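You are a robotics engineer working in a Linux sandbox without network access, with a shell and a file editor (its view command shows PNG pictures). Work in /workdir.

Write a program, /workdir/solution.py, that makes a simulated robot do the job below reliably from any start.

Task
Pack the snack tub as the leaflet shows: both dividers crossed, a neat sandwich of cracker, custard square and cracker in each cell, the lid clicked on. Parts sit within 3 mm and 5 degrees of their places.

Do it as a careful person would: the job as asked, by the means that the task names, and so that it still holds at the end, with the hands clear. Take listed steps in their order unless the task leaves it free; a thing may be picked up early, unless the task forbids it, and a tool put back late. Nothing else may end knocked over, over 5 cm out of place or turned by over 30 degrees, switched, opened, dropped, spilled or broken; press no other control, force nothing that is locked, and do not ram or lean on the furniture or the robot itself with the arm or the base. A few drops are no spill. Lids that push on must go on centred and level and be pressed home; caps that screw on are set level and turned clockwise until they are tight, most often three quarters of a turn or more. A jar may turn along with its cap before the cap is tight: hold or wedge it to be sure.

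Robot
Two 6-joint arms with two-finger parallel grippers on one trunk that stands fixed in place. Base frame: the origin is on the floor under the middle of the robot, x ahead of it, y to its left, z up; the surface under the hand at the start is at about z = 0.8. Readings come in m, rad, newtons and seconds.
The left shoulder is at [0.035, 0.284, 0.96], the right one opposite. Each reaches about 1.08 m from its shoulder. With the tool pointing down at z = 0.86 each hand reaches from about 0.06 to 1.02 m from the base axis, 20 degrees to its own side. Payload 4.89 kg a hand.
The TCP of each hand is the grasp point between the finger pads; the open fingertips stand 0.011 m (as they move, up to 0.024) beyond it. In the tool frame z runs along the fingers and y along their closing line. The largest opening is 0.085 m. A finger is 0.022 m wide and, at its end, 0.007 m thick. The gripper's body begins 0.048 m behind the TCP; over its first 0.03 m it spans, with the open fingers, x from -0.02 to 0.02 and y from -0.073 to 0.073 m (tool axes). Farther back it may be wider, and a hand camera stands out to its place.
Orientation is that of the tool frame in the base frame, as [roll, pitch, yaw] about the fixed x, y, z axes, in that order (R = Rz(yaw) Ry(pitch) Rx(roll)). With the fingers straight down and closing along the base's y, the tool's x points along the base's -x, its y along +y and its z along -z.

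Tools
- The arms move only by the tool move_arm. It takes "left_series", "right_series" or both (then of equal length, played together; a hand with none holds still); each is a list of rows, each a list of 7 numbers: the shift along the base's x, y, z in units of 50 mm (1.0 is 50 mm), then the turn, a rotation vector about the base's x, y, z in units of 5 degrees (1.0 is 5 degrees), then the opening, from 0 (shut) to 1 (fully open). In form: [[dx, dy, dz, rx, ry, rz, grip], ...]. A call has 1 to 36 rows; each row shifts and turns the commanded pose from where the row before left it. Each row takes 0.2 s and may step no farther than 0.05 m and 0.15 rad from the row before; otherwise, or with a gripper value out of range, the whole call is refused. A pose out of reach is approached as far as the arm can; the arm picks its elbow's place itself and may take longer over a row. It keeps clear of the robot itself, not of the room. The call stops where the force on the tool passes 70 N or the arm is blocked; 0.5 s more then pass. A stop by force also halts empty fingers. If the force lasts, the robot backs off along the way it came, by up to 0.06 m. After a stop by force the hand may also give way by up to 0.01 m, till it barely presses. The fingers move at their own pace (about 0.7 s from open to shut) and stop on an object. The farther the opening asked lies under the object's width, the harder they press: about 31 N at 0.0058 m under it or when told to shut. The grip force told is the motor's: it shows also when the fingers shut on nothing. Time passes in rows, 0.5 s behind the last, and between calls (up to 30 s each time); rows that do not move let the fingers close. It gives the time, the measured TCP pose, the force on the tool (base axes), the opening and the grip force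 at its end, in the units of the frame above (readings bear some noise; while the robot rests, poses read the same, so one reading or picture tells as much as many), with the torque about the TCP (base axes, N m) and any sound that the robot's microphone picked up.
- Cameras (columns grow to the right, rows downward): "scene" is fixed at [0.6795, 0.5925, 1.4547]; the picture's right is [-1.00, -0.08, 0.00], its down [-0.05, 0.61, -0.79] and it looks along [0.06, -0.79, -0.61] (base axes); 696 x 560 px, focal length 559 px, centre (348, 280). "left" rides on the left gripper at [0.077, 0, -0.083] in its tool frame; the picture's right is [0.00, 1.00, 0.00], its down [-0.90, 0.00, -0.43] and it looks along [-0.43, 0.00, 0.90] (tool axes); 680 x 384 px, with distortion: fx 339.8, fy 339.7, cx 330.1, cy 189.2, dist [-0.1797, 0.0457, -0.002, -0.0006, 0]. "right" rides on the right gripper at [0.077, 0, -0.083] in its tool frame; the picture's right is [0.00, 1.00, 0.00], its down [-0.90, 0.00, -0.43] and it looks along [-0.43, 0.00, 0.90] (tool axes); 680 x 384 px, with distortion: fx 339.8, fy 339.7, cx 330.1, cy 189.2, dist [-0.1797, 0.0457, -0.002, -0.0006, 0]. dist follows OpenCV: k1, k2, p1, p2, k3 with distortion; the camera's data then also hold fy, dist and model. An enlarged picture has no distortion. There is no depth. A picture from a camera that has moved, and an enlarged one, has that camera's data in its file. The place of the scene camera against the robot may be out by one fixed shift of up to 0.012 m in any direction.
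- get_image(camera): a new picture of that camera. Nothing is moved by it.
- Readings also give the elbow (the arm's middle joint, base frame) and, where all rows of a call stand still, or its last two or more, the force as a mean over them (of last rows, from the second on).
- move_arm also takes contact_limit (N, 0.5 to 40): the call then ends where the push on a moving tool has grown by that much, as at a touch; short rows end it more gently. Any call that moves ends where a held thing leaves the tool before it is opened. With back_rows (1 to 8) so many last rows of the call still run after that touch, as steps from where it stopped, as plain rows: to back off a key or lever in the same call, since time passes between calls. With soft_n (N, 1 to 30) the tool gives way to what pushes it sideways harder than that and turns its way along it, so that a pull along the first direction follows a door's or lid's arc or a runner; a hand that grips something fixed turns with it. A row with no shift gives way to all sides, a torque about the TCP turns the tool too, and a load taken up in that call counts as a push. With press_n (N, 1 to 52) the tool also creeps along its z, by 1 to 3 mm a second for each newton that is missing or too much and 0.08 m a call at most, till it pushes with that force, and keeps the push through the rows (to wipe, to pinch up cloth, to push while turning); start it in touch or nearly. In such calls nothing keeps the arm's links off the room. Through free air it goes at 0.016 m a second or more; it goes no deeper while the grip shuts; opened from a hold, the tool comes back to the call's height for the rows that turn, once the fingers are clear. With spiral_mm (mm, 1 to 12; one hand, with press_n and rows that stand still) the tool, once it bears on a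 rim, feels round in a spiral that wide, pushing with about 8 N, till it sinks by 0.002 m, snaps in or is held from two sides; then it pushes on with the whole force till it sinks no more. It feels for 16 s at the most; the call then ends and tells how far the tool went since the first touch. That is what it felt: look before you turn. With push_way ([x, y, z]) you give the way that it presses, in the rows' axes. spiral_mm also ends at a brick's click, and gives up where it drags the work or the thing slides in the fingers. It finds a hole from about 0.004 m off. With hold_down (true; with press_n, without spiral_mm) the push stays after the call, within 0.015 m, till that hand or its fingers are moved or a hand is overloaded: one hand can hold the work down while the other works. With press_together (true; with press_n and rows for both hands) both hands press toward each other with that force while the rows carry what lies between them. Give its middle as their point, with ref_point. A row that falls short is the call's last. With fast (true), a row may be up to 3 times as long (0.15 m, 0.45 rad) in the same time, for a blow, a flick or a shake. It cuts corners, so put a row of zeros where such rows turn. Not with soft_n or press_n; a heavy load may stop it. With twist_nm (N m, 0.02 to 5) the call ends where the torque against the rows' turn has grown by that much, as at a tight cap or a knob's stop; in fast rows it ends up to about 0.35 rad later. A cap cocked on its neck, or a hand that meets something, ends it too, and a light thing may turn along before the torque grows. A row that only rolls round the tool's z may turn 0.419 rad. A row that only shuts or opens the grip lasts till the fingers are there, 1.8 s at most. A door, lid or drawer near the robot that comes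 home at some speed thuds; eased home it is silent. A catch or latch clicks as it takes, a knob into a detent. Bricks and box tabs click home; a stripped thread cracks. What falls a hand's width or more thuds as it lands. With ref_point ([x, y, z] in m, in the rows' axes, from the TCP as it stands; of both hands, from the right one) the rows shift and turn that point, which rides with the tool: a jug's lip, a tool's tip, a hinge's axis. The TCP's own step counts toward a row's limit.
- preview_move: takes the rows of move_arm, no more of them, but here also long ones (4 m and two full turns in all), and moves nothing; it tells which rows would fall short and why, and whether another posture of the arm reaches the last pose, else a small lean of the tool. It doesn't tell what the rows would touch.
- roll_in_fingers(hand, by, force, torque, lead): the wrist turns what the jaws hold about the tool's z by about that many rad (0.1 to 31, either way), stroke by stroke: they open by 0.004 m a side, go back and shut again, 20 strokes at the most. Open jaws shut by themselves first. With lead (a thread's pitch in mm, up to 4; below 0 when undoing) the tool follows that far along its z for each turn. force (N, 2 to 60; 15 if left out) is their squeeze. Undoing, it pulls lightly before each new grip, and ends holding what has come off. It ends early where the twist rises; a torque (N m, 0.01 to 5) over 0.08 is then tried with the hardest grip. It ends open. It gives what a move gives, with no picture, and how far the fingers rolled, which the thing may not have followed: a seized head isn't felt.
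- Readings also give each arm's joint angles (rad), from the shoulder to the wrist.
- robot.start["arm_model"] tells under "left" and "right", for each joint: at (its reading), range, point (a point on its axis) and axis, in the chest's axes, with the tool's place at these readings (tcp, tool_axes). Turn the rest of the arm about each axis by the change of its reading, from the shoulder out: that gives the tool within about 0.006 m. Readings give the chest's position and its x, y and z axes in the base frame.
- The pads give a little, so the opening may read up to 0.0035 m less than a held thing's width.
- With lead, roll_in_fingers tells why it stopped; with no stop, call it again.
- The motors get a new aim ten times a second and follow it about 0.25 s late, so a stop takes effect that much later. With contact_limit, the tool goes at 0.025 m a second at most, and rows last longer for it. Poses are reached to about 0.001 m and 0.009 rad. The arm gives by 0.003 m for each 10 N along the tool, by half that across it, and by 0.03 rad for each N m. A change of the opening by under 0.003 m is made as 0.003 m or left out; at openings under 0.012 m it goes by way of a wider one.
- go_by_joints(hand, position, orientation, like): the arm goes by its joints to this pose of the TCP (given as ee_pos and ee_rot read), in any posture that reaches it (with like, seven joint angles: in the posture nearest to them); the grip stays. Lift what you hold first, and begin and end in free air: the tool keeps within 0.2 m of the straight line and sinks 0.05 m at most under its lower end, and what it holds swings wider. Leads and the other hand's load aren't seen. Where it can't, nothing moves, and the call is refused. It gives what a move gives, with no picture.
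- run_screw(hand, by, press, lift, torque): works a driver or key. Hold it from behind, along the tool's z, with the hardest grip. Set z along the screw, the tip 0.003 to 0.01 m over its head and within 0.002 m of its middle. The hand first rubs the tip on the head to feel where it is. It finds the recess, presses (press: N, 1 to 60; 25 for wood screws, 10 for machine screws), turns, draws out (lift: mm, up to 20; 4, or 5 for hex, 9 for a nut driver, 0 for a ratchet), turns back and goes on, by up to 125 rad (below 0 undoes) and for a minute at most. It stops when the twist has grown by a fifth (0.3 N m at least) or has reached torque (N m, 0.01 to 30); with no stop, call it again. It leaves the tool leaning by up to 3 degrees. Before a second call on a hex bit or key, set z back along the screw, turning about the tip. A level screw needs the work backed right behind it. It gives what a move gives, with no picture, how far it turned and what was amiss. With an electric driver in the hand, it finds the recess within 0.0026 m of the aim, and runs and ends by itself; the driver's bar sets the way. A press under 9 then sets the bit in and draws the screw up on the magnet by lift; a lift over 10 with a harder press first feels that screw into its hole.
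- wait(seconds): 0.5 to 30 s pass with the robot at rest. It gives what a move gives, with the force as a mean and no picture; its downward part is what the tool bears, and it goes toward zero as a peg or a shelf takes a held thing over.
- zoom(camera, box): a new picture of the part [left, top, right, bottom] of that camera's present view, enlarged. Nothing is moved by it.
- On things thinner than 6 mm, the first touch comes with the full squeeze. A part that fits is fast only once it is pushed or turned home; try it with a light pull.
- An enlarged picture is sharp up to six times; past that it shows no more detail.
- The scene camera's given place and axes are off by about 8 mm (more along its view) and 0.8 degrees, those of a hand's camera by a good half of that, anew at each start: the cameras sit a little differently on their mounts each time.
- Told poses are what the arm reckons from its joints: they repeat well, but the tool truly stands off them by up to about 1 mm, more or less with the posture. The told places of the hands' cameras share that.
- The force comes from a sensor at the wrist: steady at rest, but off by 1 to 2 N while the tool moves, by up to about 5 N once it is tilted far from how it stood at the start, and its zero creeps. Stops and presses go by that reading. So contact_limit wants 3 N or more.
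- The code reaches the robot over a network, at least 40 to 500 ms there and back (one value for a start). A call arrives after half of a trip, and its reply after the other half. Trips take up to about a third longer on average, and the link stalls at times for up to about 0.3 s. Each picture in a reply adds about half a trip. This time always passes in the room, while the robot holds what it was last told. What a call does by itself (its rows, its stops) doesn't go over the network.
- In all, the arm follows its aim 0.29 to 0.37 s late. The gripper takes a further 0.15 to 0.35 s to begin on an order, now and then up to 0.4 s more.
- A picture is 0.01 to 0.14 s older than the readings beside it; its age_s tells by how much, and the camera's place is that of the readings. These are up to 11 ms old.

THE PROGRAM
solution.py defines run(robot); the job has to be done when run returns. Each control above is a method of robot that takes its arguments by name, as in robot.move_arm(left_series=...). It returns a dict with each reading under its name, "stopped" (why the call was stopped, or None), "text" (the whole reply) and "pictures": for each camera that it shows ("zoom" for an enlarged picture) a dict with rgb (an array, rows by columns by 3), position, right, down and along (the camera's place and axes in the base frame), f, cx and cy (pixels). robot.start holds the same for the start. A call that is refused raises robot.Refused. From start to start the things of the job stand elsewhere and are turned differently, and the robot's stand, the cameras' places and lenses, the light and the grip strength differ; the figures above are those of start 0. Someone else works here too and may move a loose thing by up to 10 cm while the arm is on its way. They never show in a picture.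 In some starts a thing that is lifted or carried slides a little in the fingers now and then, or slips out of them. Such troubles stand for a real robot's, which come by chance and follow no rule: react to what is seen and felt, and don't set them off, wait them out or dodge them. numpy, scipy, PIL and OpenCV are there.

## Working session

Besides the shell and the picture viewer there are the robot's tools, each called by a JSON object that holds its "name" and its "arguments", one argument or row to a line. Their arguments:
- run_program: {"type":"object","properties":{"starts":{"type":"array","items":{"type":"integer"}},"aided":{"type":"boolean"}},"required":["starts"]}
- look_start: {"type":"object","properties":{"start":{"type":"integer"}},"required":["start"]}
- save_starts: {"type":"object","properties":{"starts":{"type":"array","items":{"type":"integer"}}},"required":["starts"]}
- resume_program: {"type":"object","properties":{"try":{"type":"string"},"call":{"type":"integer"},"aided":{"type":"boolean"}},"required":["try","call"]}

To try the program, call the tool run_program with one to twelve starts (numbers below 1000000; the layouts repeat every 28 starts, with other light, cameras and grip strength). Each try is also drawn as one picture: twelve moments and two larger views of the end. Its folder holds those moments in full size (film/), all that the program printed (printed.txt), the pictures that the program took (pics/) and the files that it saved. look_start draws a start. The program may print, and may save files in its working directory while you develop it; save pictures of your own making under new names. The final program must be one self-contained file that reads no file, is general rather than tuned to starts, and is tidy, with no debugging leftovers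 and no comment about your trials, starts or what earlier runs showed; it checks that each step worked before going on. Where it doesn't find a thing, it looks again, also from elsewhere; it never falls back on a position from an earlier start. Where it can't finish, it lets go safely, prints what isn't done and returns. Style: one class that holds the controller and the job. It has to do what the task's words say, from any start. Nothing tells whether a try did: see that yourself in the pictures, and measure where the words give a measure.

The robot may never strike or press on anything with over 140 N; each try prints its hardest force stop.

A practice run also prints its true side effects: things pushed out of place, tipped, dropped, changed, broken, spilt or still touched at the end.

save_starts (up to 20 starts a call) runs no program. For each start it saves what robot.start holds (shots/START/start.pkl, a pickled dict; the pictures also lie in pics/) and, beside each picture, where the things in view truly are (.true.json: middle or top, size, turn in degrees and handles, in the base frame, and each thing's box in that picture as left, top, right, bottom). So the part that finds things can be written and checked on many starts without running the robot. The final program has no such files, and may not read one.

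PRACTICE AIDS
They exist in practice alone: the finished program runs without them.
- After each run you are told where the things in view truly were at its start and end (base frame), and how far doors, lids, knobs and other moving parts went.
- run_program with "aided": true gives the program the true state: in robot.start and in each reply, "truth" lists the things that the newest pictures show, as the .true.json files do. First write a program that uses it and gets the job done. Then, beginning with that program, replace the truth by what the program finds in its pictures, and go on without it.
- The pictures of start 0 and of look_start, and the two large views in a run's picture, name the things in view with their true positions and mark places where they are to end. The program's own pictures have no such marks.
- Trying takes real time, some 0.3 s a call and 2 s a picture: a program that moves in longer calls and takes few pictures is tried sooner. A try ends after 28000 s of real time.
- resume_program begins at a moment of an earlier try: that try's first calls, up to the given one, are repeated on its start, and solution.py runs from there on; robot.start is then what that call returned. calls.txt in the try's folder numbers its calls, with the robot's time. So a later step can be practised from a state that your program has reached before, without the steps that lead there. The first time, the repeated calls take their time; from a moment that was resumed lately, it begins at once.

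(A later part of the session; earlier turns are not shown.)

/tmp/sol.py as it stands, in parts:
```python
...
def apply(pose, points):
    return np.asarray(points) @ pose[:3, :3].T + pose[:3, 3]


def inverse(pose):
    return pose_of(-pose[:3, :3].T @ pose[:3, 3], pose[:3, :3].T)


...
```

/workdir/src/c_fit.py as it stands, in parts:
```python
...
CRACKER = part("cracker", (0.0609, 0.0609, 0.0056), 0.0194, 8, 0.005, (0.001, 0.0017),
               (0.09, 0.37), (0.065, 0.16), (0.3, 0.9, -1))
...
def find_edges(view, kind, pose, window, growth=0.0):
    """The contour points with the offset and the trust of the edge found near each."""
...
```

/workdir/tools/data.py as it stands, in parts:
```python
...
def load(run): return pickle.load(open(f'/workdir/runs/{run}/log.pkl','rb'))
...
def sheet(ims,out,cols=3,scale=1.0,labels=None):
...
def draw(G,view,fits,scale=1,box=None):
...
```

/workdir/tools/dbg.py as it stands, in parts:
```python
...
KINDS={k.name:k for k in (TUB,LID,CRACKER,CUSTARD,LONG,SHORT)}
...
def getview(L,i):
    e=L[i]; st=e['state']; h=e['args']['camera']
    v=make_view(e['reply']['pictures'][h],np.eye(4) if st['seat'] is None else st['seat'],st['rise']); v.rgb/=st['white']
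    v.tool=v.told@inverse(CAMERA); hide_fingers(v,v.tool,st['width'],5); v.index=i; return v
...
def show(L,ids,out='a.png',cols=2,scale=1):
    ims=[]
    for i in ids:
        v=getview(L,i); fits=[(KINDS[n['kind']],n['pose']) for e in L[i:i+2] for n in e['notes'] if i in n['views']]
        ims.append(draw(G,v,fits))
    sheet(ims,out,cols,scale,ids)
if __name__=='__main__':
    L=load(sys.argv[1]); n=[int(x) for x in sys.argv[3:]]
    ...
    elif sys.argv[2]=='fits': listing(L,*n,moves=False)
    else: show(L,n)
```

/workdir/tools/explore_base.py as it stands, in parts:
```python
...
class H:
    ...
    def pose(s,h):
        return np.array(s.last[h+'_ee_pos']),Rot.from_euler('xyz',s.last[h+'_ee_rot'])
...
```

```bash
cd /workdir && cat >> tools/dbg.py <<'E'
E
python3 - <<'E'
p='/workdir/tools/dbg.py'
s=open(p).read()
s=s.replace("if __name__=='__main__':","""def moved(L,thr=0.0025):
    last={}
    for i,e in enumerate(L):
        for t in (e['reply'].get('truth') or []):
            c=np.array(t['centre']); l=last.setdefault(t['name'],[])
            if l and min(np.linalg.norm(c-o) for o in l[-8:])>thr and not e.get('state',{}).get('load',None): print(i,'/'.join(e.get('stack',[])[-4:-2]),t['name'],c,t['yaw'],t['tilt'])
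            if not l or min(np.linalg.norm(c-o) for o in l)>thr: l.append(c)
if __name__=='__main__':""").replace("    else: show(L,n)","    elif sys.argv[2]=='moved': moved(L)\n    else: show(L,n)")
open(p,'w').write(s)
E
python3 tools/dbg.py 014_start1 moved | head -60; python3 tools/dbg.py 014_start1 list 158 232 | cut -c1-150
```

```text
0  plain cracker [0.671 0.273 0.817] -91.0 0
0  plain cracker [0.597 0.186 0.817] -93.0 0
0  plain cracker [0.667 0.183 0.817] -95.0 0
0  custard square [ 0.704 -0.236  0.813] -90.0 0
0  plain cracker [0.594 0.096 0.817] -93.0 0
0  plain cracker [0.664 0.093 0.817] -95.0 0
0  custard square [ 0.573 -0.104  0.813] -38.0 0
0  plain cracker [0.59  0.006 0.817] -90.0 0
0  plain cracker [0.66  0.003 0.817] -92.0 0
0  custard square [ 0.625 -0.218  0.813] -79.0 0
63 run/make_tub_reachable snack tub [ 0.825 -0.005  0.828] -91.0 0
65 set_down/carry snack tub [ 0.803 -0.021  0.83 ] -92.0 0
67 run snack tub [ 0.801 -0.02   0.823] -91.0 0
86 pack/fetch long divider [ 0.862 -0.26   0.837] -76.0 0
88 insert_divider/carry long divider [ 0.802 -0.02   0.866] -91.0 0
96 pack/insert_divider long divider [ 0.801 -0.02   0.863] -91.0 0
101 pack/insert_divider long divider [ 0.801 -0.02   0.86 ] -91.0 0
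104 pack/insert_divider long divider [ 0.801 -0.02   0.857] -91.0 0
109 pack/insert_divider long divider [ 0.801 -0.02   0.854] -91.0 0
113 pack/insert_divider long divider [ 0.801 -0.02   0.851] -91.0 0
118 pack/insert_divider long divider [ 0.801 -0.02   0.848] -91.0 0
122 pack/insert_divider long divider [ 0.801 -0.02   0.845] -91.0 0
127 pack/insert_divider long divider [ 0.801 -0.02   0.842] -91.0 0
131 pack/insert_divider long divider [ 0.801 -0.02   0.839] -91.0 0
135 pack/insert_divider long divider [ 0.801 -0.02   0.835] -91.0 0
140 pack/insert_divider long divider [ 0.801 -0.02   0.832] -91.0 0
144 pack/insert_divider long divider [ 0.801 -0.02   0.829] -91.0 0
149 pack/insert_divider long divider [ 0.801 -0.02   0.826] -91.0 0
153 pack/insert_divider long divider [ 0.801 -0.02   0.823] -91.0 0
158 pack/insert_divider long divider [ 0.801 -0.02   0.82 ] -91.0 0
178 pack/fetch short divider [ 0.808 -0.273  0.837] -76.0 0
180 insert_divider/carry short divider [ 0.791 -0.02   0.866] -1.0 0
187 pack/insert_divider short divider [ 0.79  -0.02   0.863] -1.0 0
198 pack/insert_divider short divider [ 0.791 -0.02   0.86 ] -1.0 1
214 pack/insert_divider short divider [ 0.79  -0.021  0.857] -1.0 3
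221 run/pack short divider [ 0.79  -0.02   0.874] -1.0 4
222 set_down/carry short divider [ 0.807 -0.274  0.83 ] -76.0 4
261 insert_divider/carry short divider [ 0.801 -0.019  0.867] -1.0 0
263 locate/look_down short divider [ 0.779 -0.052  0.922] 9.0 22
265 locate/look_down short divider [ 0.745 -0.029  0.921] 48.0 22
286 pack/insert_divider short divider [ 0.801 -0.02   0.864] -1.0 0
290 pack/insert_divider short divider [ 0.801 -0.02   0.861] -1.0 0
298 pack/insert_divider short divider [ 0.801 -0.02   0.858] -1.0 0
303 pack/insert_divider short divider [ 0.801 -0.02   0.855] -1.0 0
307 pack/insert_divider short divider [ 0.801 -0.02   0.851] -1.0 0
316 insert_divider/<genexpr> short divider [ 0.8   -0.02   0.848] -1.0 0
322 pack/insert_divider short divider [ 0.801 -0.02   0.845] -1.0 0
327 pack/insert_divider short divider [ 0.801 -0.02   0.842] -1.0 0
338 pack/insert_divider short divider [ 0.801 -0.02   0.839] -1.0 1
342 pack/insert_divider short divider [ 0.801 -0.02   0.836] -1.0 1
351 insert_divider/<genexpr> short divider [ 0.8   -0.019  0.832] -1.0 1
356 pack/insert_divider short divider [ 0.801 -0.021  0.83 ] -1.0 1
361 pack/insert_divider short divider [ 0.801 -0.021  0.827] -1.0 1
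365 pack/insert_divider short divider [ 0.801 -0.021  0.824] -1.0 1
369 pack/insert_divider short divider [ 0.801 -0.021  0.821] -1.0 1
412 pack/fetch plain cracker [0.59  0.006 0.83 ] -90.0 0
414 lay_food/carry plain cracker [ 0.836 -0.071  0.854] -91.0 1
416 run/pack plain cracker [ 0.836 -0.071  0.813] -91.0 1
417 pack/lay_food plain cracker [0.597 0.186 0.817] -93.0 0
418 pack/lay_food plain cracker [0.597 0.186 0.817] -93.0 0
158 insert_divider/sink/push 5 [0.8015 0.0097 0.8453] F [-0.1, 0.3, -0.1] w 2.8 16.6N 
159 insert_divider/sink/push 5 [0.8016 0.0098 0.8449] F [0.7, 0.6, 1.0] w 2.8 15.7N 
160 insert_divider/release/set_opening 1 [0.8013 0.01   0.8446] F [-0.6, 0.8, 0.2] w 16.1 0.0N 
161 insert_divider/release/move 5 [0.801 0.01  0.856] F [-0.6, 0.7, 0.4] w 16.1 0.1N 
162 insert_divider/release/move 4 [0.8014 0.0101 0.8845] F [-0.2, 0.6, -0.7] w 16.1 0.1N 
163 look_down/travel/move 17 [ 0.7523 -0.0556  0.9365] F [0.3, 0.5, 0.7] w 16.1 0.0N 
164 IMG look_down/_look
165 look_down/travel/move 9 [ 0.7276 -0.05    0.9368] F [-0.2, -0.3, 0.9] w 16.1 0.1N 
166 IMG look_down/_look
      detect tub sup 0.87 seen 0.83 g-0.5 [ 0.8009 -0.0199  0.823 ] 89.44 err [-0.1  0.1 -0. ] y0 t0/0
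      sits_right long divider sup 0.99 seen 0.91 g0.1 [ 0.8015 -0.0192  0.8177] 89.88 err [ 0.5  0.8 -1.3] y1 t0/0
167 look_down/travel/move 11 [ 0.7631 -0.2814  0.9368] F [0.0, 0.6, 1.3] w 16.1 0.0N 
168 IMG look_down/_look
169 look_down/travel/move 9 [ 0.7128 -0.2951  0.9369] F [0.0, 0.1, 1.7] w 16.1 0.0N 
170 IMG look_down/_look
      detect short divider sup 0.72 seen 0.85 g0.2 [ 0.8095 -0.2838  0.823 ] 104.13 err [  2.5 -10.8   0. ] y0 t0/0
171 pick/travel/move 19 [ 0.805  -0.2643  0.8825] F [-0.7, 0.6, -0.4] w 22.0 0.1N 
172 IMG pick/_look
      pick short divider sup 0.79 seen 1.00 g0.1 [ 0.8097 -0.2838  0.823 ] -75.90 err [  2.7 -10.8   0. ] y0 t0/0
      pick short divider sup 0.74 seen 0.90 g0.1 [ 0.8096 -0.2839  0.823 ] -75.91 err [  2.6 -10.9  -0. ] y0 t0/0
173 pick/travel/move 3 [ 0.8047 -0.2643  0.8682] F [-0.2, 0.2, -0.1] w 22.0 0.0N 
174 IMG pick/_look
      pick short divider sup 0.80 seen 0.91 g0.0 [ 0.8096 -0.2839  0.823 ] -75.89 err [  2.6 -10.9  -0. ] y0 t0/0
      pick short divider sup 0.76 seen 0.90 g0.1 [ 0.8097 -0.2839  0.823 ] -75.90 err [  2.7 -10.9  -0. ] y0 t0/0
175 fetch/pick/move 2 [ 0.8053 -0.2636  0.8685] F [-0.4, 0.1, 0.0] w 22.0 0.0N 
176 fetch/pick/move 8 [ 0.8059 -0.2639  0.8487] F [-0.8, 0.1, 0.6] w 22.0 0.1N 
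177 fetch/pick/set_opening 1 [ 0.8059 -0.2639  0.8488] F [-1.3, 0.2, 0.8] w 3.1 16.5N 
178 fetch/pick/move 4 [ 0.8058 -0.2637  0.8631] F [-0.8, 0.9, 0.0] w 2.8 16.0N 
179 IMG pick/_look
      measure_load short divider sup 1.00 seen 0.20 g-0.0 [ 0.8104 -0.2831  0.8377] -75.55 err [  2.4 -10.1   0.7] y0 t0/0
180 carry/travel/move 15 [ 0.7815 -0.0196  0.8914] F [-0.6, 0.4, 0.4] w 2.8 16.2N 
181 IMG line_up/_look
      measure_load short divider sup 1.00 seen 0.20 g-0.0 [ 0.8013 -0.0198  0.8665] -0.57 err [10.3  0.2  0.5] y0 t0/0
      track_tub tub sup 1.00 seen 0.75 g-0.6 [ 0.8001 -0.0196  0.823 ] 89.49 err [-0.9  0.4 -0. ] y0 t0/0
      track_tub tub sup 0.94 seen 0.80 g-0.6 [ 0.8008 -0.0197  0.823 ] 89.43 err [-0.2  0.3 -0. ] y0 t0/0
182 insert_divider/line_up/move 2 [ 0.7806 -0.0192  0.8907] F [-0.5, 0.4, 0.1] w 2.8 16.3N 
183 IMG line_up/_look
      measure_load short divider sup 1.00 seen 0.20 g-0.1 [ 0.8004 -0.0191  0.8655] -0.56 err [10.4  0.9  0.5] y0 t0/0
      track_tub tub sup 1.00 seen 0.75 g-0.6 [ 0.8001 -0.0193  0.823 ] 89.51 err [-0.9  0.7 -0. ] y1 t0/0
      track_tub tub sup 0.91 seen 0.80 g-0.5 [ 0.8008 -0.0196  0.823 ] 89.44 err [-0.2  0.4 -0. ] y0 t0/0
184 insert_divider/sink/push 4 [ 0.7806 -0.0192  0.8907] F [-0.6, 0.4, 0.2] w 2.8 16.1N 
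185 insert_divider/sink/push 5 [ 0.7806 -0.0192  0.8907] F [-0.5, 0.4, 0.2] w 2.8 16.5N 
186 insert_divider/sink/push 5 [ 0.7807 -0.0194  0.8896] F [-0.7, 0.7, 0.2] w 2.8 16.3N 
187 insert_divider/sink/push 5 [ 0.7806 -0.0191  0.8885] F [-1.0, 0.5, -0.1] w 2.8 16.1N 
188 insert_divider/sink/push 5 [ 0.7806 -0.0191  0.8885] F [-1.1, 0.5, 0.0] w 2.8 16.5N 
189 insert_divider/sink/push 5 [ 0.7807 -0.0192  0.8876] F [-0.6, 0.4, 0.2] w 2.8 16.6N 
190 insert_divider/sink/push 5 [ 0.7807 -0.0192  0.8869] F [-0.5, 0.3, 1.4] w 2.8 16.8N 
191 <genexpr>/rub/push 4 [ 0.7807 -0.0192  0.8869] F [-0.2, 0.2, 1.4] w 2.8 17.5N 
192 <genexpr>/rub/push 36 [ 0.7808 -0.0196  0.887 ] F [0.0, 0.1, 0.6] w 2.8 16.7N 
193 insert_divider/sink/push 4 [ 0.7808 -0.0196  0.887 ] F [0.0, 0.0, 0.5] w 2.8 16.3N 
194 insert_divider/sink/push 5 [ 0.7808 -0.0196  0.8867] F [0.5, 0.0, 3.1] w 2.8 16.6N 
195 <genexpr>/rub/push 4 [ 0.7807 -0.0196  0.8867] F [0.3, 0.0, 2.8] w 2.8 16.6N 
196 <genexpr>/rub/push 36 [ 0.781  -0.02    0.8864] F [-0.5, 0.4, 0.4] w 2.8 17.1N 
197 insert_divider/sink/push 4 [ 0.781  -0.02    0.8864] F [-0.4, 0.5, 0.2] w 2.8 16.6N 
198 insert_divider/sink/push 5 [ 0.781  -0.02    0.8862] F [0.1, 0.7, 2.9] w 2.8 17.0N 
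199 <genexpr>/rub/push 4 [ 0.7809 -0.02    0.8861] F [-0.4, 0.6, 2.7] w 2.8 17.0N 
200 <genexpr>/rub/push 36 [ 0.7803 -0.02    0.8855] F [-0.9, 0.1, 0.2] w 2.8 16.1N 
201 insert_divider/sink/push 4 [ 0.7803 -0.02    0.8855] F [-0.8, 0.4, 0.3] w 2.8 16.5N 
202 insert_divider/sink/push 5 [ 0.7803 -0.02    0.8853] F [-0.3, 0.3, 2.6] w 2.8 16.4N 
203 <genexpr>/rub/push 4 [ 0.7802 -0.02    0.8852] F [-0.7, 0.4, 2.4] w 2.8 16.5N 
204 <genexpr>/rub/push 36 [ 0.7811 -0.02    0.8847] F [-0.4, 0.1, 0.5] w 2.8 16.7N 
205 insert_divider/sink/push 4 [ 0.7812 -0.02    0.8847] F [-0.2, 0.2, 0.9] w 2.8 16.5N 
206 insert_divider/sink/push 5 [ 0.7812 -0.02    0.8845] F [0.4, 0.3, 3.1] w 2.8 16.6N 
207 <genexpr>/rub/push 4 [ 0.7811 -0.02    0.8844] F [-0.2, 0.2, 2.8] w 2.8 16.7N 
208 <genexpr>/rub/push 36 [ 0.7809 -0.0201  0.8842] F [-0.4, 0.2, 0.8] w 2.8 16.1N 
209 insert_divider/sink/push 4 [ 0.7809 -0.0201  0.8842] F [-0.6, 0.3, 0.9] w 2.8 16.7N 
210 insert_divider/sink/push 5 [ 0.7809 -0.0201  0.884 ] F [0.2, 0.3, 2.8] w 2.8 16.6N 
211 <genexpr>/rub/push 4 [ 0.7808 -0.0201  0.8839] F [-0.3, 0.4, 2.6] w 2.8 16.3N 
212 <genexpr>/rub/push 36 [ 0.781  -0.0204  0.8835] F [-0.1, 0.3, 0.6] w 2.8 16.6N 
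213 insert_divider/sink/push 4 [ 0.781  -0.0204  0.8835] F [-0.1, 0.3, 0.5] w 2.8 15.6N 
214 insert_divider/sink/push 5 [ 0.781  -0.0204  0.8833] F [0.7, 0.3, 2.8] w 2.8 16.3N 
215 <genexpr>/rub/push 4 [ 0.7809 -0.0204  0.8832] F [0.3, 0.4, 2.9] w 2.8 17.0N 
216 <genexpr>/rub/push 36 [ 0.7811 -0.0199  0.8828] F [0.0, 0.4, 0.6] w 2.8 16.5N 
217 insert_divider/sink/push 4 [ 0.7811 -0.0199  0.8828] F [-0.2, 0.6, 0.6] w 2.8 16.3N 
218 insert_divider/sink/push 5 [ 0.7811 -0.02    0.8825] F [0.3, 0.6, 2.8] w 2.8 16.8N 
219 <genexpr>/rub/push 4 [ 0.781  -0.0199  0.8825] F [0.1, 0.3, 2.7] w 2.8 16.3N 
220 <genexpr>/rub/push 36 [ 0.7809 -0.02    0.8821] F [-0.3, 0.6, 0.8] w 2.8 16.7N 
221 pack/empty_hands/move 6 [ 0.7809 -0.0201  0.8997] F [-0.7, 0.4, -0.1] w 2.8 16.7N 
222 carry/travel/move 14 [ 0.805  -0.265   0.8555] F [0.1, 0.3, 0.8] w 2.8 16.6N 
223 IMG set_down/_look
      measure_load short divider sup 1.00 seen 0.20 g0.1 [ 0.8094 -0.2847  0.8301] -75.90 err [  2.4 -10.7   0.1] y0 t0/4
224 pack/empty_hands/set_down 5 [ 0.8054 -0.2644  0.849 ] F [-0.9, 0.4, 2.9] w 2.8 16.7N 
225 set_down/release/set_opening 1 [ 0.8055 -0.2641  0.8483] F [-0.3, -0.4, 0.9] w 16.1 0.0N 
226 set_down/release/move 5 [ 0.8051 -0.2644  0.8607] F [-0.1, 0.5, -0.1] w 16.1 0.0N 
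227 set_down/release/move 4 [ 0.8053 -0.264   0.8847] F [0.3, 0.6, 0.2] w 16.1 0.0N 
228 pack/empty_hands/set_opening 1 [0.4591 0.499  1.0798] F [1.0, 1.1, 0.9] w 85.3 0.1N 
229 pack/empty_hands/move 2 [0.4591 0.499  1.0797] F [0.8, 1.2, 1.2] w 85.3 0.0N 
230 park/travel/move 18 [ 0.461  -0.4996  1.0797] F [-0.2, 0.8, 0.3] w 16.1 0.0N 
231 scan/travel/move 13 [0.6186 0.1491 1.0794] F [1.1, 0.7, 1.1] w 85.3 0.1N Traceback (most recent call last):
  File "/workdir/tools/dbg.py", line 44, in <module>
    elif sys.argv[2]=='moved': moved(L)
                               ~~~~~^^^
  File "/workdir/tools/dbg.py", line 38, in moved
    if l and min(np.linalg.norm(c-o) for o in l[-8:])>thr and not e.get('state',{}).get('load',None): print(i,'/'.join(e.get('stack',[])[-4:-2]),t['name'],c,t['yaw'],t['tilt'])
                                                                                                      ~~~~~^^^^^^^^^^^^^^^^^^^^^^^^^^^^^^^^^^^^^^^^^^^^^^^^^^^^^^^^^^^^^^^^^^^^^
BrokenPipeError: [Errno 32] Broken pipe
```

```bash
cd /workdir && python3 tools/dbg.py 014_start1 show 164 166 168 170; python3 tools/dbg.py 014_start1 list 370 470 | cut -c1-170 | grep -v "sink/push"
```

```text
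372 insert_divider/release/set_opening 1 [ 0.7802 -0.0199  0.8444] F [0.1, -0.4, 1.3] w 16.1 0.1N 
373 insert_divider/release/move 5 [ 0.7801 -0.02    0.8564] F [0.2, 0.5, 0.0] w 16.1 0.1N 
374 insert_divider/release/move 4 [ 0.78   -0.0191  0.8847] F [0.4, 0.4, -0.5] w 16.1 0.1N 
375 look_down/travel/move 7 [ 0.7506 -0.0557  0.9371] F [0.6, 0.6, 1.2] w 16.1 0.1N 
376 IMG look_down/_look
377 look_down/travel/move 9 [ 0.7252 -0.0498  0.9372] F [-0.1, -0.3, 0.9] w 16.1 0.1N 
378 IMG look_down/_look
      detect tub sup 0.85 seen 0.83 g-0.4 [ 0.7999 -0.0208  0.823 ] 89.08 err [-0.1  0.2 -0. ] y0 t0/0
      sits_right short divider sup 0.98 seen 0.90 g0.0 [ 0.7968 -0.0215  0.821 ] 178.80 err [-4.2 -0.5  2. ] y-0 t0/0
379 pack/empty_hands/set_opening 1 [ 0.7251 -0.0498  0.9371] F [-0.4, -0.3, 1.0] w 20.8 0.1N 
380 pack/empty_hands/move 2 [ 0.7251 -0.0498  0.937 ] F [-0.4, 0.0, 1.1] w 20.8 0.1N 
381 pack/empty_hands/set_opening 1 [0.4598 0.4993 1.0795] F [1.3, 0.6, 0.9] w 85.3 0.1N 
382 pack/empty_hands/move 2 [0.4598 0.4993 1.0795] F [1.4, 0.5, 1.0] w 85.3 0.1N 
383 park/travel/move 19 [ 0.4603 -0.5005  1.0786] F [-0.1, -0.6, 0.2] w 20.8 0.0N 
384 scan/travel/move 13 [0.6198 0.1493 1.0797] F [0.5, 0.6, 0.4] w 85.3 0.1N 
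385 IMG scan/_look
386 scan/travel/move 8 [0.8198 0.1492 1.0794] F [-0.2, 0.0, 1.0] w 85.3 0.0N 
387 IMG scan/_look
388 park/travel/move 16 [0.4596 0.4992 1.0791] F [1.1, 0.0, 0.7] w 85.3 0.0N 
389 scan/travel/move 14 [ 0.6201 -0.0997  1.0781] F [0.3, -0.4, 0.2] w 20.8 0.1N 
390 IMG scan/_look
391 scan/travel/move 9 [ 0.8204 -0.1206  1.0804] F [0.0, -0.9, 0.8] w 20.8 0.2N 
392 IMG scan/_look
393 scan/travel/move 12 [ 0.8203 -0.45    1.0805] F [0.1, 0.0, 1.7] w 20.8 0.1N 
394 IMG scan/_look
395 scan/travel/move 9 [ 0.6001 -0.45    1.0792] F [0.5, -0.6, 0.6] w 20.8 0.0N 
396 IMG scan/_look
397 look_down/travel/move 15 [ 0.7509 -0.0567  0.9368] F [-0.4, -0.8, 1.5] w 20.8 0.1N 
398 IMG look_down/_look
399 look_down/travel/move 9 [ 0.7263 -0.0507  0.9368] F [0.2, -0.5, 1.5] w 20.8 0.0N 
400 IMG look_down/_look
      detect tub sup 0.96 seen 0.83 g-0.6 [ 0.7998 -0.0207  0.823 ] 88.99 err [-0.2  0.3 -0. ] y-0 t0/0
      sits_right short divider sup 1.00 seen 0.90 g0.0 [ 0.7985 -0.0209  0.8196] 178.81 err [-2.5  0.1  0.6] y-0 t0/0
401 look_down/travel/move 9 [ 0.53   -0.0309  0.8938] F [0.1, 0.0, 1.5] w 20.8 0.0N 
402 IMG look_down/_look
403 look_down/travel/move 9 [0.5948 0.0007 0.894 ] F [-0.6, 0.2, 1.2] w 20.8 0.0N 
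404 IMG look_down/_look
      detect cracker sup 0.85 seen 0.81 g-0.1 [0.5939 0.0977 0.8155] -2.73 err [-0.1  1.7 -1.5] y0 t0/0
      detect cracker sup 0.81 seen 0.64 g-0.3 [0.6604 0.0035 0.8174] -0.46 err [0.4 0.5 0.4] y2 t3/0
      detect cracker sup 0.91 seen 0.84 g-0.5 [0.5901 0.0064 0.8167] 0.95 err [ 0.1  0.4 -0.3] y1 t1/0
405 pick/travel/move 12 [0.5907 0.0059 0.8679] F [0.2, 0.4, -0.4] w 68.8 0.0N 
406 IMG pick/_look
      pick cracker sup 0.87 seen 1.00 g-0.2 [0.5894 0.0067 0.8167] 1.29 err [-0.6  0.7 -0.3] y1 t1/0
      pick cracker sup 0.89 seen 0.89 g-0.2 [0.59   0.0067 0.8163] 1.09 err [ 0.   0.7 -0.7] y1 t1/0
407 pick/travel/move 5 [0.59   0.007  0.8422] F [0.1, 0.8, 0.3] w 68.8 0.1N 
408 IMG pick/_look
      pick cracker sup 1.00 seen 1.00 g-0.3 [0.59   0.0067 0.8163] 1.09 err [-0.   0.7 -0.7] y1 t1/0
      pick cracker sup 0.95 seen 0.92 g-0.2 [0.5901 0.0066 0.8163] 1.14 err [ 0.1  0.6 -0.7] y1 t1/0
409 fetch/pick/move 2 [0.5911 0.0062 0.8422] F [0.2, 0.2, 0.2] w 68.8 0.1N 
410 fetch/pick/move 5 [0.5912 0.0066 0.833 ] F [0.1, -0.2, 0.7] w 68.8 0.1N 
411 fetch/pick/set_opening 1 [0.5911 0.0066 0.8333] F [0.2, 0.2, 1.7] w 60.5 8.1N 
412 fetch/pick/move 4 [0.5913 0.0067 0.8466] F [0.1, -0.1, -0.2] w 60.5 8.2N 
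413 IMG pick/_look
      measure_load cracker sup 0.86 seen 0.60 g-0.1 [0.5897 0.0075 0.8301] 0.84 err [-0.3  1.5  0.1] y1 t1/0
414 carry/travel/move 15 [ 0.8364 -0.071   0.8702] F [-0.4, 0.0, 0.1] w 60.5 7.7N 
415 IMG line_up/_look
      measure_load cracker sup 0.94 seen 0.60 g-0.3 [ 0.8351 -0.0702  0.8537] -0.92 err [-0.9  0.8 -0.3] y0 t0/1
      track_tub tub sup 1.00 seen 0.33 g-0.6 [ 0.7992 -0.021   0.823 ] 89.04 err [-0.8 -0.  -0. ] y0 t0/0
      track_tub tub sup 0.95 seen 0.66 g-0.6 [ 0.7996 -0.0209  0.823 ] 89.04 err [-0.4  0.1 -0. ] y0 t0/0
416 pack/lay_food/move 23 [ 0.8363 -0.0708  0.8289] F [0.4, -0.1, 0.4] w 60.5 8.3N 
423 lay_food/release/set_opening 1 [ 0.8361 -0.0705  0.8251] F [0.1, 1.0, 2.1] w 63.5 0.1N 
424 lay_food/release/move 5 [ 0.8359 -0.0707  0.837 ] F [-0.4, 0.0, -0.3] w 63.9 0.1N 
425 lay_food/release/move 6 [ 0.8361 -0.0708  0.8851] F [0.1, 0.6, 0.2] w 63.9 0.0N 
426 look_down/travel/move 7 [ 0.7507 -0.0572  0.9376] F [0.5, -0.8, 2.4] w 63.9 0.0N 
427 IMG look_down/_look
428 look_down/travel/move 9 [ 0.7265 -0.0508  0.9365] F [0.5, -0.1, 1.2] w 63.5 0.0N 
429 IMG look_down/_look
      detect tub sup 0.96 seen 0.89 g-0.5 [ 0.8    -0.0217  0.823 ] 88.80 err [-0.   0.3 -0. ] y-0 t0/0
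      detect cracker sup 0.97 seen 0.57 g-0.2 [ 0.8366 -0.0715  0.8065] 0.70 err [ 0.6  0.5 -0.5] y1 t3/0
430 look_down/travel/move 8 [ 0.599  -0.0313  0.8985] F [0.1, -0.4, 1.4] w 63.5 0.1N 
431 IMG look_down/_look
432 look_down/travel/move 9 [ 0.6641 -0.0023  0.8959] F [-0.4, 0.2, 1.3] w 63.9 0.1N 
433 IMG look_down/_look
      detect cracker sup 0.95 seen 0.69 g-0.6 [0.663  0.0923 0.8169] -3.69 err [-1.  -0.7 -0.1] y1 t1/0
      detect cracker sup 0.88 seen 1.00 g-0.2 [0.5937 0.0972 0.8151] -2.62 err [-0.3  1.2 -1.9] y0 t0/0
      detect cracker sup 0.87 seen 1.00 g-0.4 [0.6601 0.0036 0.8163] -0.72 err [ 0.1  0.6 -0.7] y1 t1/0
434 pick/travel/move 24 [0.6608 0.0037 0.868 ] F [-0.6, 0.7, 1.0] w 68.8 0.0N 
435 IMG pick/_look
      pick cracker sup 1.00 seen 1.00 g-0.5 [0.6599 0.0034 0.8163] -91.28 err [-0.1  0.4 -0.7] y1 t1/0
      pick cracker sup 0.92 seen 1.00 g-0.5 [0.66   0.0036 0.8164] -91.08 err [-0.   0.6 -0.6] y1 t1/0
436 pick/travel/move 5 [0.6604 0.0041 0.8416] F [-0.1, 0.1, 0.7] w 68.8 0.1N 
437 IMG pick/_look
      pick cracker sup 0.93 seen 1.00 g-0.6 [0.6596 0.0034 0.8164] -91.40 err [-0.4  0.4 -0.6] y1 t1/0
      pick cracker sup 0.95 seen 1.00 g-0.5 [0.6599 0.0037 0.8165] -91.15 err [-0.1  0.7 -0.5] y1 t0/0
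438 fetch/pick/move 2 [0.6604 0.0027 0.8416] F [-0.1, 0.4, 0.6] w 68.8 0.0N 
439 fetch/pick/move 4 [0.6606 0.0029 0.8336] F [0.0, -0.4, 0.5] w 68.8 0.2N 
440 fetch/pick/set_opening 1 [0.6606 0.0029 0.8338] F [-0.3, -0.8, 1.1] w 60.1 9.0N 
441 fetch/pick/move 4 [0.6609 0.0035 0.8471] F [0.1, 0.0, 0.3] w 60.1 8.7N 
442 IMG pick/_look
      measure_load cracker sup 0.92 seen 0.63 g-0.4 [0.6614 0.005  0.8306] -90.28 err [0.4 1.  0.6] y1 t0/0
443 carry/travel/move 17 [ 0.7643 -0.0703  0.8712] F [-0.4, 0.1, 0.8] w 60.1 8.9N 
444 IMG line_up/_look
      measure_load cracker sup 0.65 seen 0.62 g-0.4 [ 0.7626 -0.0695  0.8545] -1.54 err [-1.4  1.5  0.5] y0 t0/1
      measure_load cracker sup 0.76 seen 0.62 g-0.0 [ 0.7648 -0.0702  0.8514] -1.23 err [ 0.8  0.8 -2.6] y1 t2/1
      track_tub tub sup 1.00 seen 0.49 g-0.6 [ 0.799 -0.022  0.823] 88.82 err [-1. -0. -0.] y-0 t0/0
445 look_down/travel/move 7 [ 0.7512 -0.0575  0.9368] F [0.3, -0.7, 1.9] w 60.1 8.9N 
446 IMG look_down/_look
      measure_load cracker sup 0.65 seen 0.62 g-0.4 [ 0.7558 -0.0572  0.9205] 9.31 err [-1.2 -0.2  0.5] y1 t22/22
      measure_load cracker sup 0.71 seen 0.63 g-0.0 [ 0.7593 -0.0559  0.9182] 9.38 err [ 2.3  1.1 -1.8] y1 t23/22
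447 look_down/travel/move 9 [ 0.7262 -0.0517  0.9372] F [-0.8, -0.4, 1.5] w 60.1 8.7N 
448 IMG look_down/_look
      measure_load cracker sup 0.89 seen 0.62 g-0.4 [ 0.7283 -0.0473  0.9214] 49.18 err [-1.7  0.7  0.4] y1 t22/22
      detect tub sup 0.96 seen 0.66 g-0.5 [ 0.8001 -0.0217  0.823 ] 88.87 err [ 0.1  0.3 -0. ] y-0 t0/0
449 carry/travel/move 11 [ 0.7656 -0.0712  0.8697] F [0.5, 0.1, 0.9] w 60.1 8.9N 
450 IMG line_up/_look
      measure_load cracker sup 0.70 seen 0.62 g-0.4 [ 0.7639 -0.07    0.8531] -1.03 err [-1.1  1.   0.1] y1 t0/0
      measure_load cracker sup 0.78 seen 0.62 g-0.0 [ 0.7661 -0.0707  0.8499] -0.82 err [ 1.1  0.3 -3.1] y1 t1/0
      track_tub tub sup 1.00 seen 0.48 g-0.5 [ 0.7993 -0.0218  0.823 ] 88.81 err [-0.7  0.2 -0. ] y-0 t0/0
      track_tub tub sup 0.97 seen 0.60 g-0.5 [ 0.7997 -0.0217  0.823 ] 88.83 err [-0.3  0.3 -0. ] y-0 t0/0
451 lay_food/line_up/move 2 [ 0.7645 -0.0704  0.871 ] F [-0.1, 0.6, 1.1] w 60.1 8.3N 
452 IMG line_up/_look
      measure_load cracker sup 0.70 seen 0.62 g-0.4 [ 0.7629 -0.0693  0.8539] -1.06 err [-1.1  1.7 -0.1] y1 t0/0
      measure_load cracker sup 0.78 seen 0.62 g-0.0 [ 0.7652 -0.07    0.8506] -0.81 err [ 1.2  1.  -3.4] y1 t1/0
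      track_tub tub sup 1.00 seen 0.49 g-0.7 [ 0.7991 -0.0218  0.823 ] 88.78 err [-0.9  0.2 -0. ] y-0 t0/0
      track_tub tub sup 0.92 seen 0.60 g-0.6 [ 0.7996 -0.0218  0.823 ] 88.77 err [-0.4  0.2 -0. ] y-0 t0/0
453 pack/lay_food/move 23 [ 0.7636 -0.0707  0.8287] F [-0.1, -0.3, 0.7] w 60.1 8.3N 
460 lay_food/release/set_opening 1 [ 0.7637 -0.0702  0.8249] F [-0.2, -0.1, 0.6] w 63.5 0.1N 
461 lay_food/release/move 5 [ 0.7641 -0.0709  0.8369] F [-0.4, -0.1, 0.3] w 63.5 0.1N 
462 lay_food/release/move 6 [ 0.7636 -0.0707  0.8853] F [-0.6, 0.6, 0.1] w 63.5 0.0N 
463 look_down/travel/move 7 [ 0.75   -0.0581  0.9373] F [0.1, -0.4, 1.3] w 63.5 0.0N 
464 IMG look_down/_look
465 look_down/travel/move 9 [ 0.7262 -0.0512  0.9372] F [-0.1, -0.5, 1.4] w 63.5 0.1N 
466 IMG look_down/_look
      detect tub sup 0.50 seen 0.85 g0.0 [0.8254 0.0001 0.823 ] -1.20 err [25.4 24.1  0. ] y90 t0/0
467 look_down/travel/move 9 [ 0.7269 -0.0362  0.9357] F [0.3, -0.6, 2.4] w 63.5 0.1N 
468 IMG look_down/_look
469 look_down/travel/move 9 [ 0.8025 -0.0313  0.9368] F [-0.6, 0.0, 2.4] w 63.5 0.1N 
```

View /workdir/view/a.png

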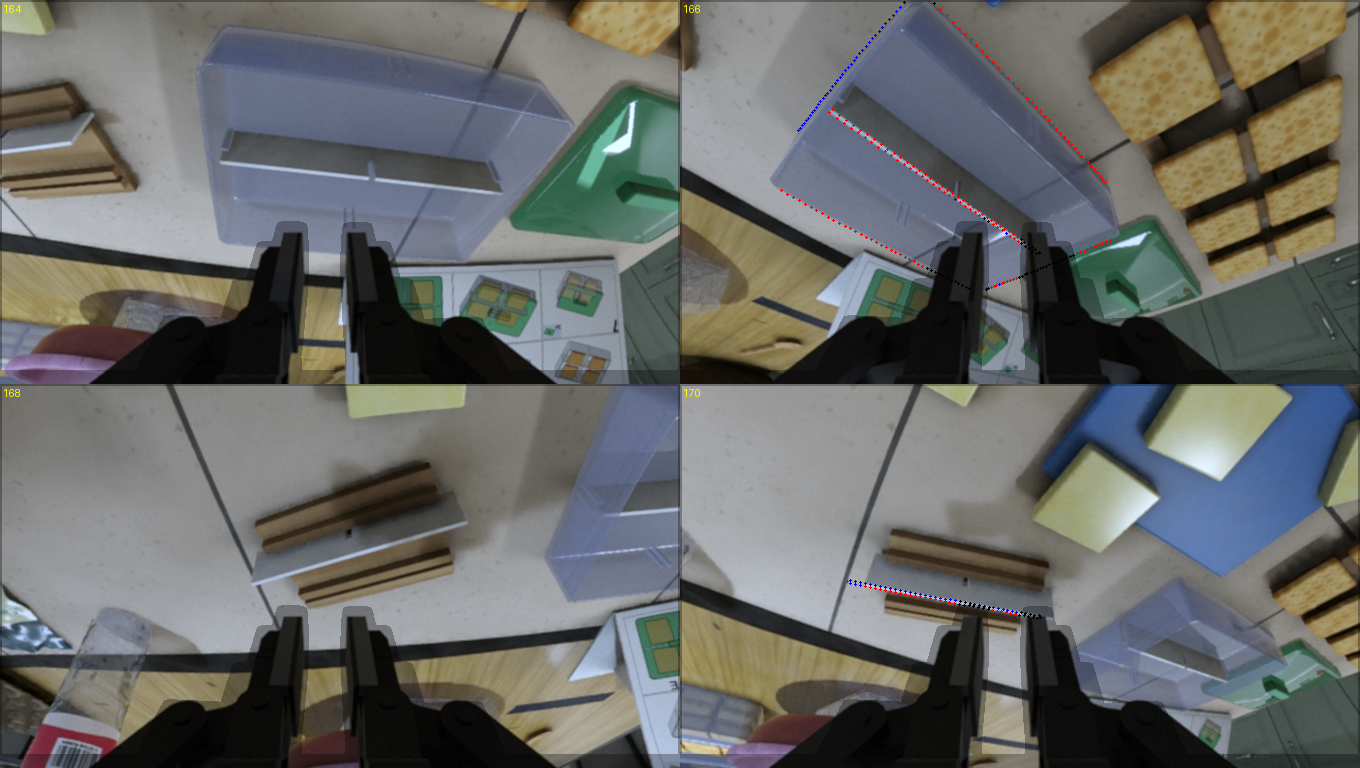

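```bash
cd /workdir/tools && cat > t_x.py <<'E'
from dbg import *
L=load('014_start1')
ims=[];lab=[]
for i in (413,415,442,444,448,450):
    v=getview(L,i); n=L[i]['notes'][0]
    ims.append(draw(G,v,[(KINDS[n['kind']],n['pose'])],2,(215,160,440,345))); lab.append(i)
    ed=find_edges(v,CRACKER,n['pose'],0.002)
    print(i,[ '%.2f(%d)'%(np.median(ed.offset[(ed.side==s)&ed.found])*1e3,((ed.side==s)&ed.found).sum()) if ((ed.side==s)&ed.found).any() else '-' for s in range(4)], 'px %.2f'%(ed.pixel*1e3), apply(inverse(n['pose']),v.pose[:3,3]).round(3))
sheet(ims,'a.png',3,1,lab)
E
python3 t_x.py
```

```text
413 ['-0.16(14)', '-0.19(15)', '-1.72(2)', '-0.17(4)'] px 0.35 [-0.075 -0.     0.096]
415 ['-0.37(15)', '-0.41(15)', '-1.77(2)', '-0.35(4)'] px 0.35 [-0.075 -0.     0.096]
442 ['-0.49(15)', '-0.59(15)', '-1.81(3)', '-0.53(4)'] px 0.35 [-0.074  0.001  0.096]
444 ['-0.37(8)', '-0.53(15)', '-1.87(3)', '-0.41(4)'] px 0.35 [-0.074  0.001  0.096]
448 ['-0.46(15)', '-0.53(15)', '-2.02(3)', '-0.42(4)'] px 0.35 [-0.074  0.001  0.096]
450 ['-0.22(12)', '-0.58(15)', '-1.81(3)', '-0.50(4)'] px 0.35 [-0.074  0.001  0.096]
```

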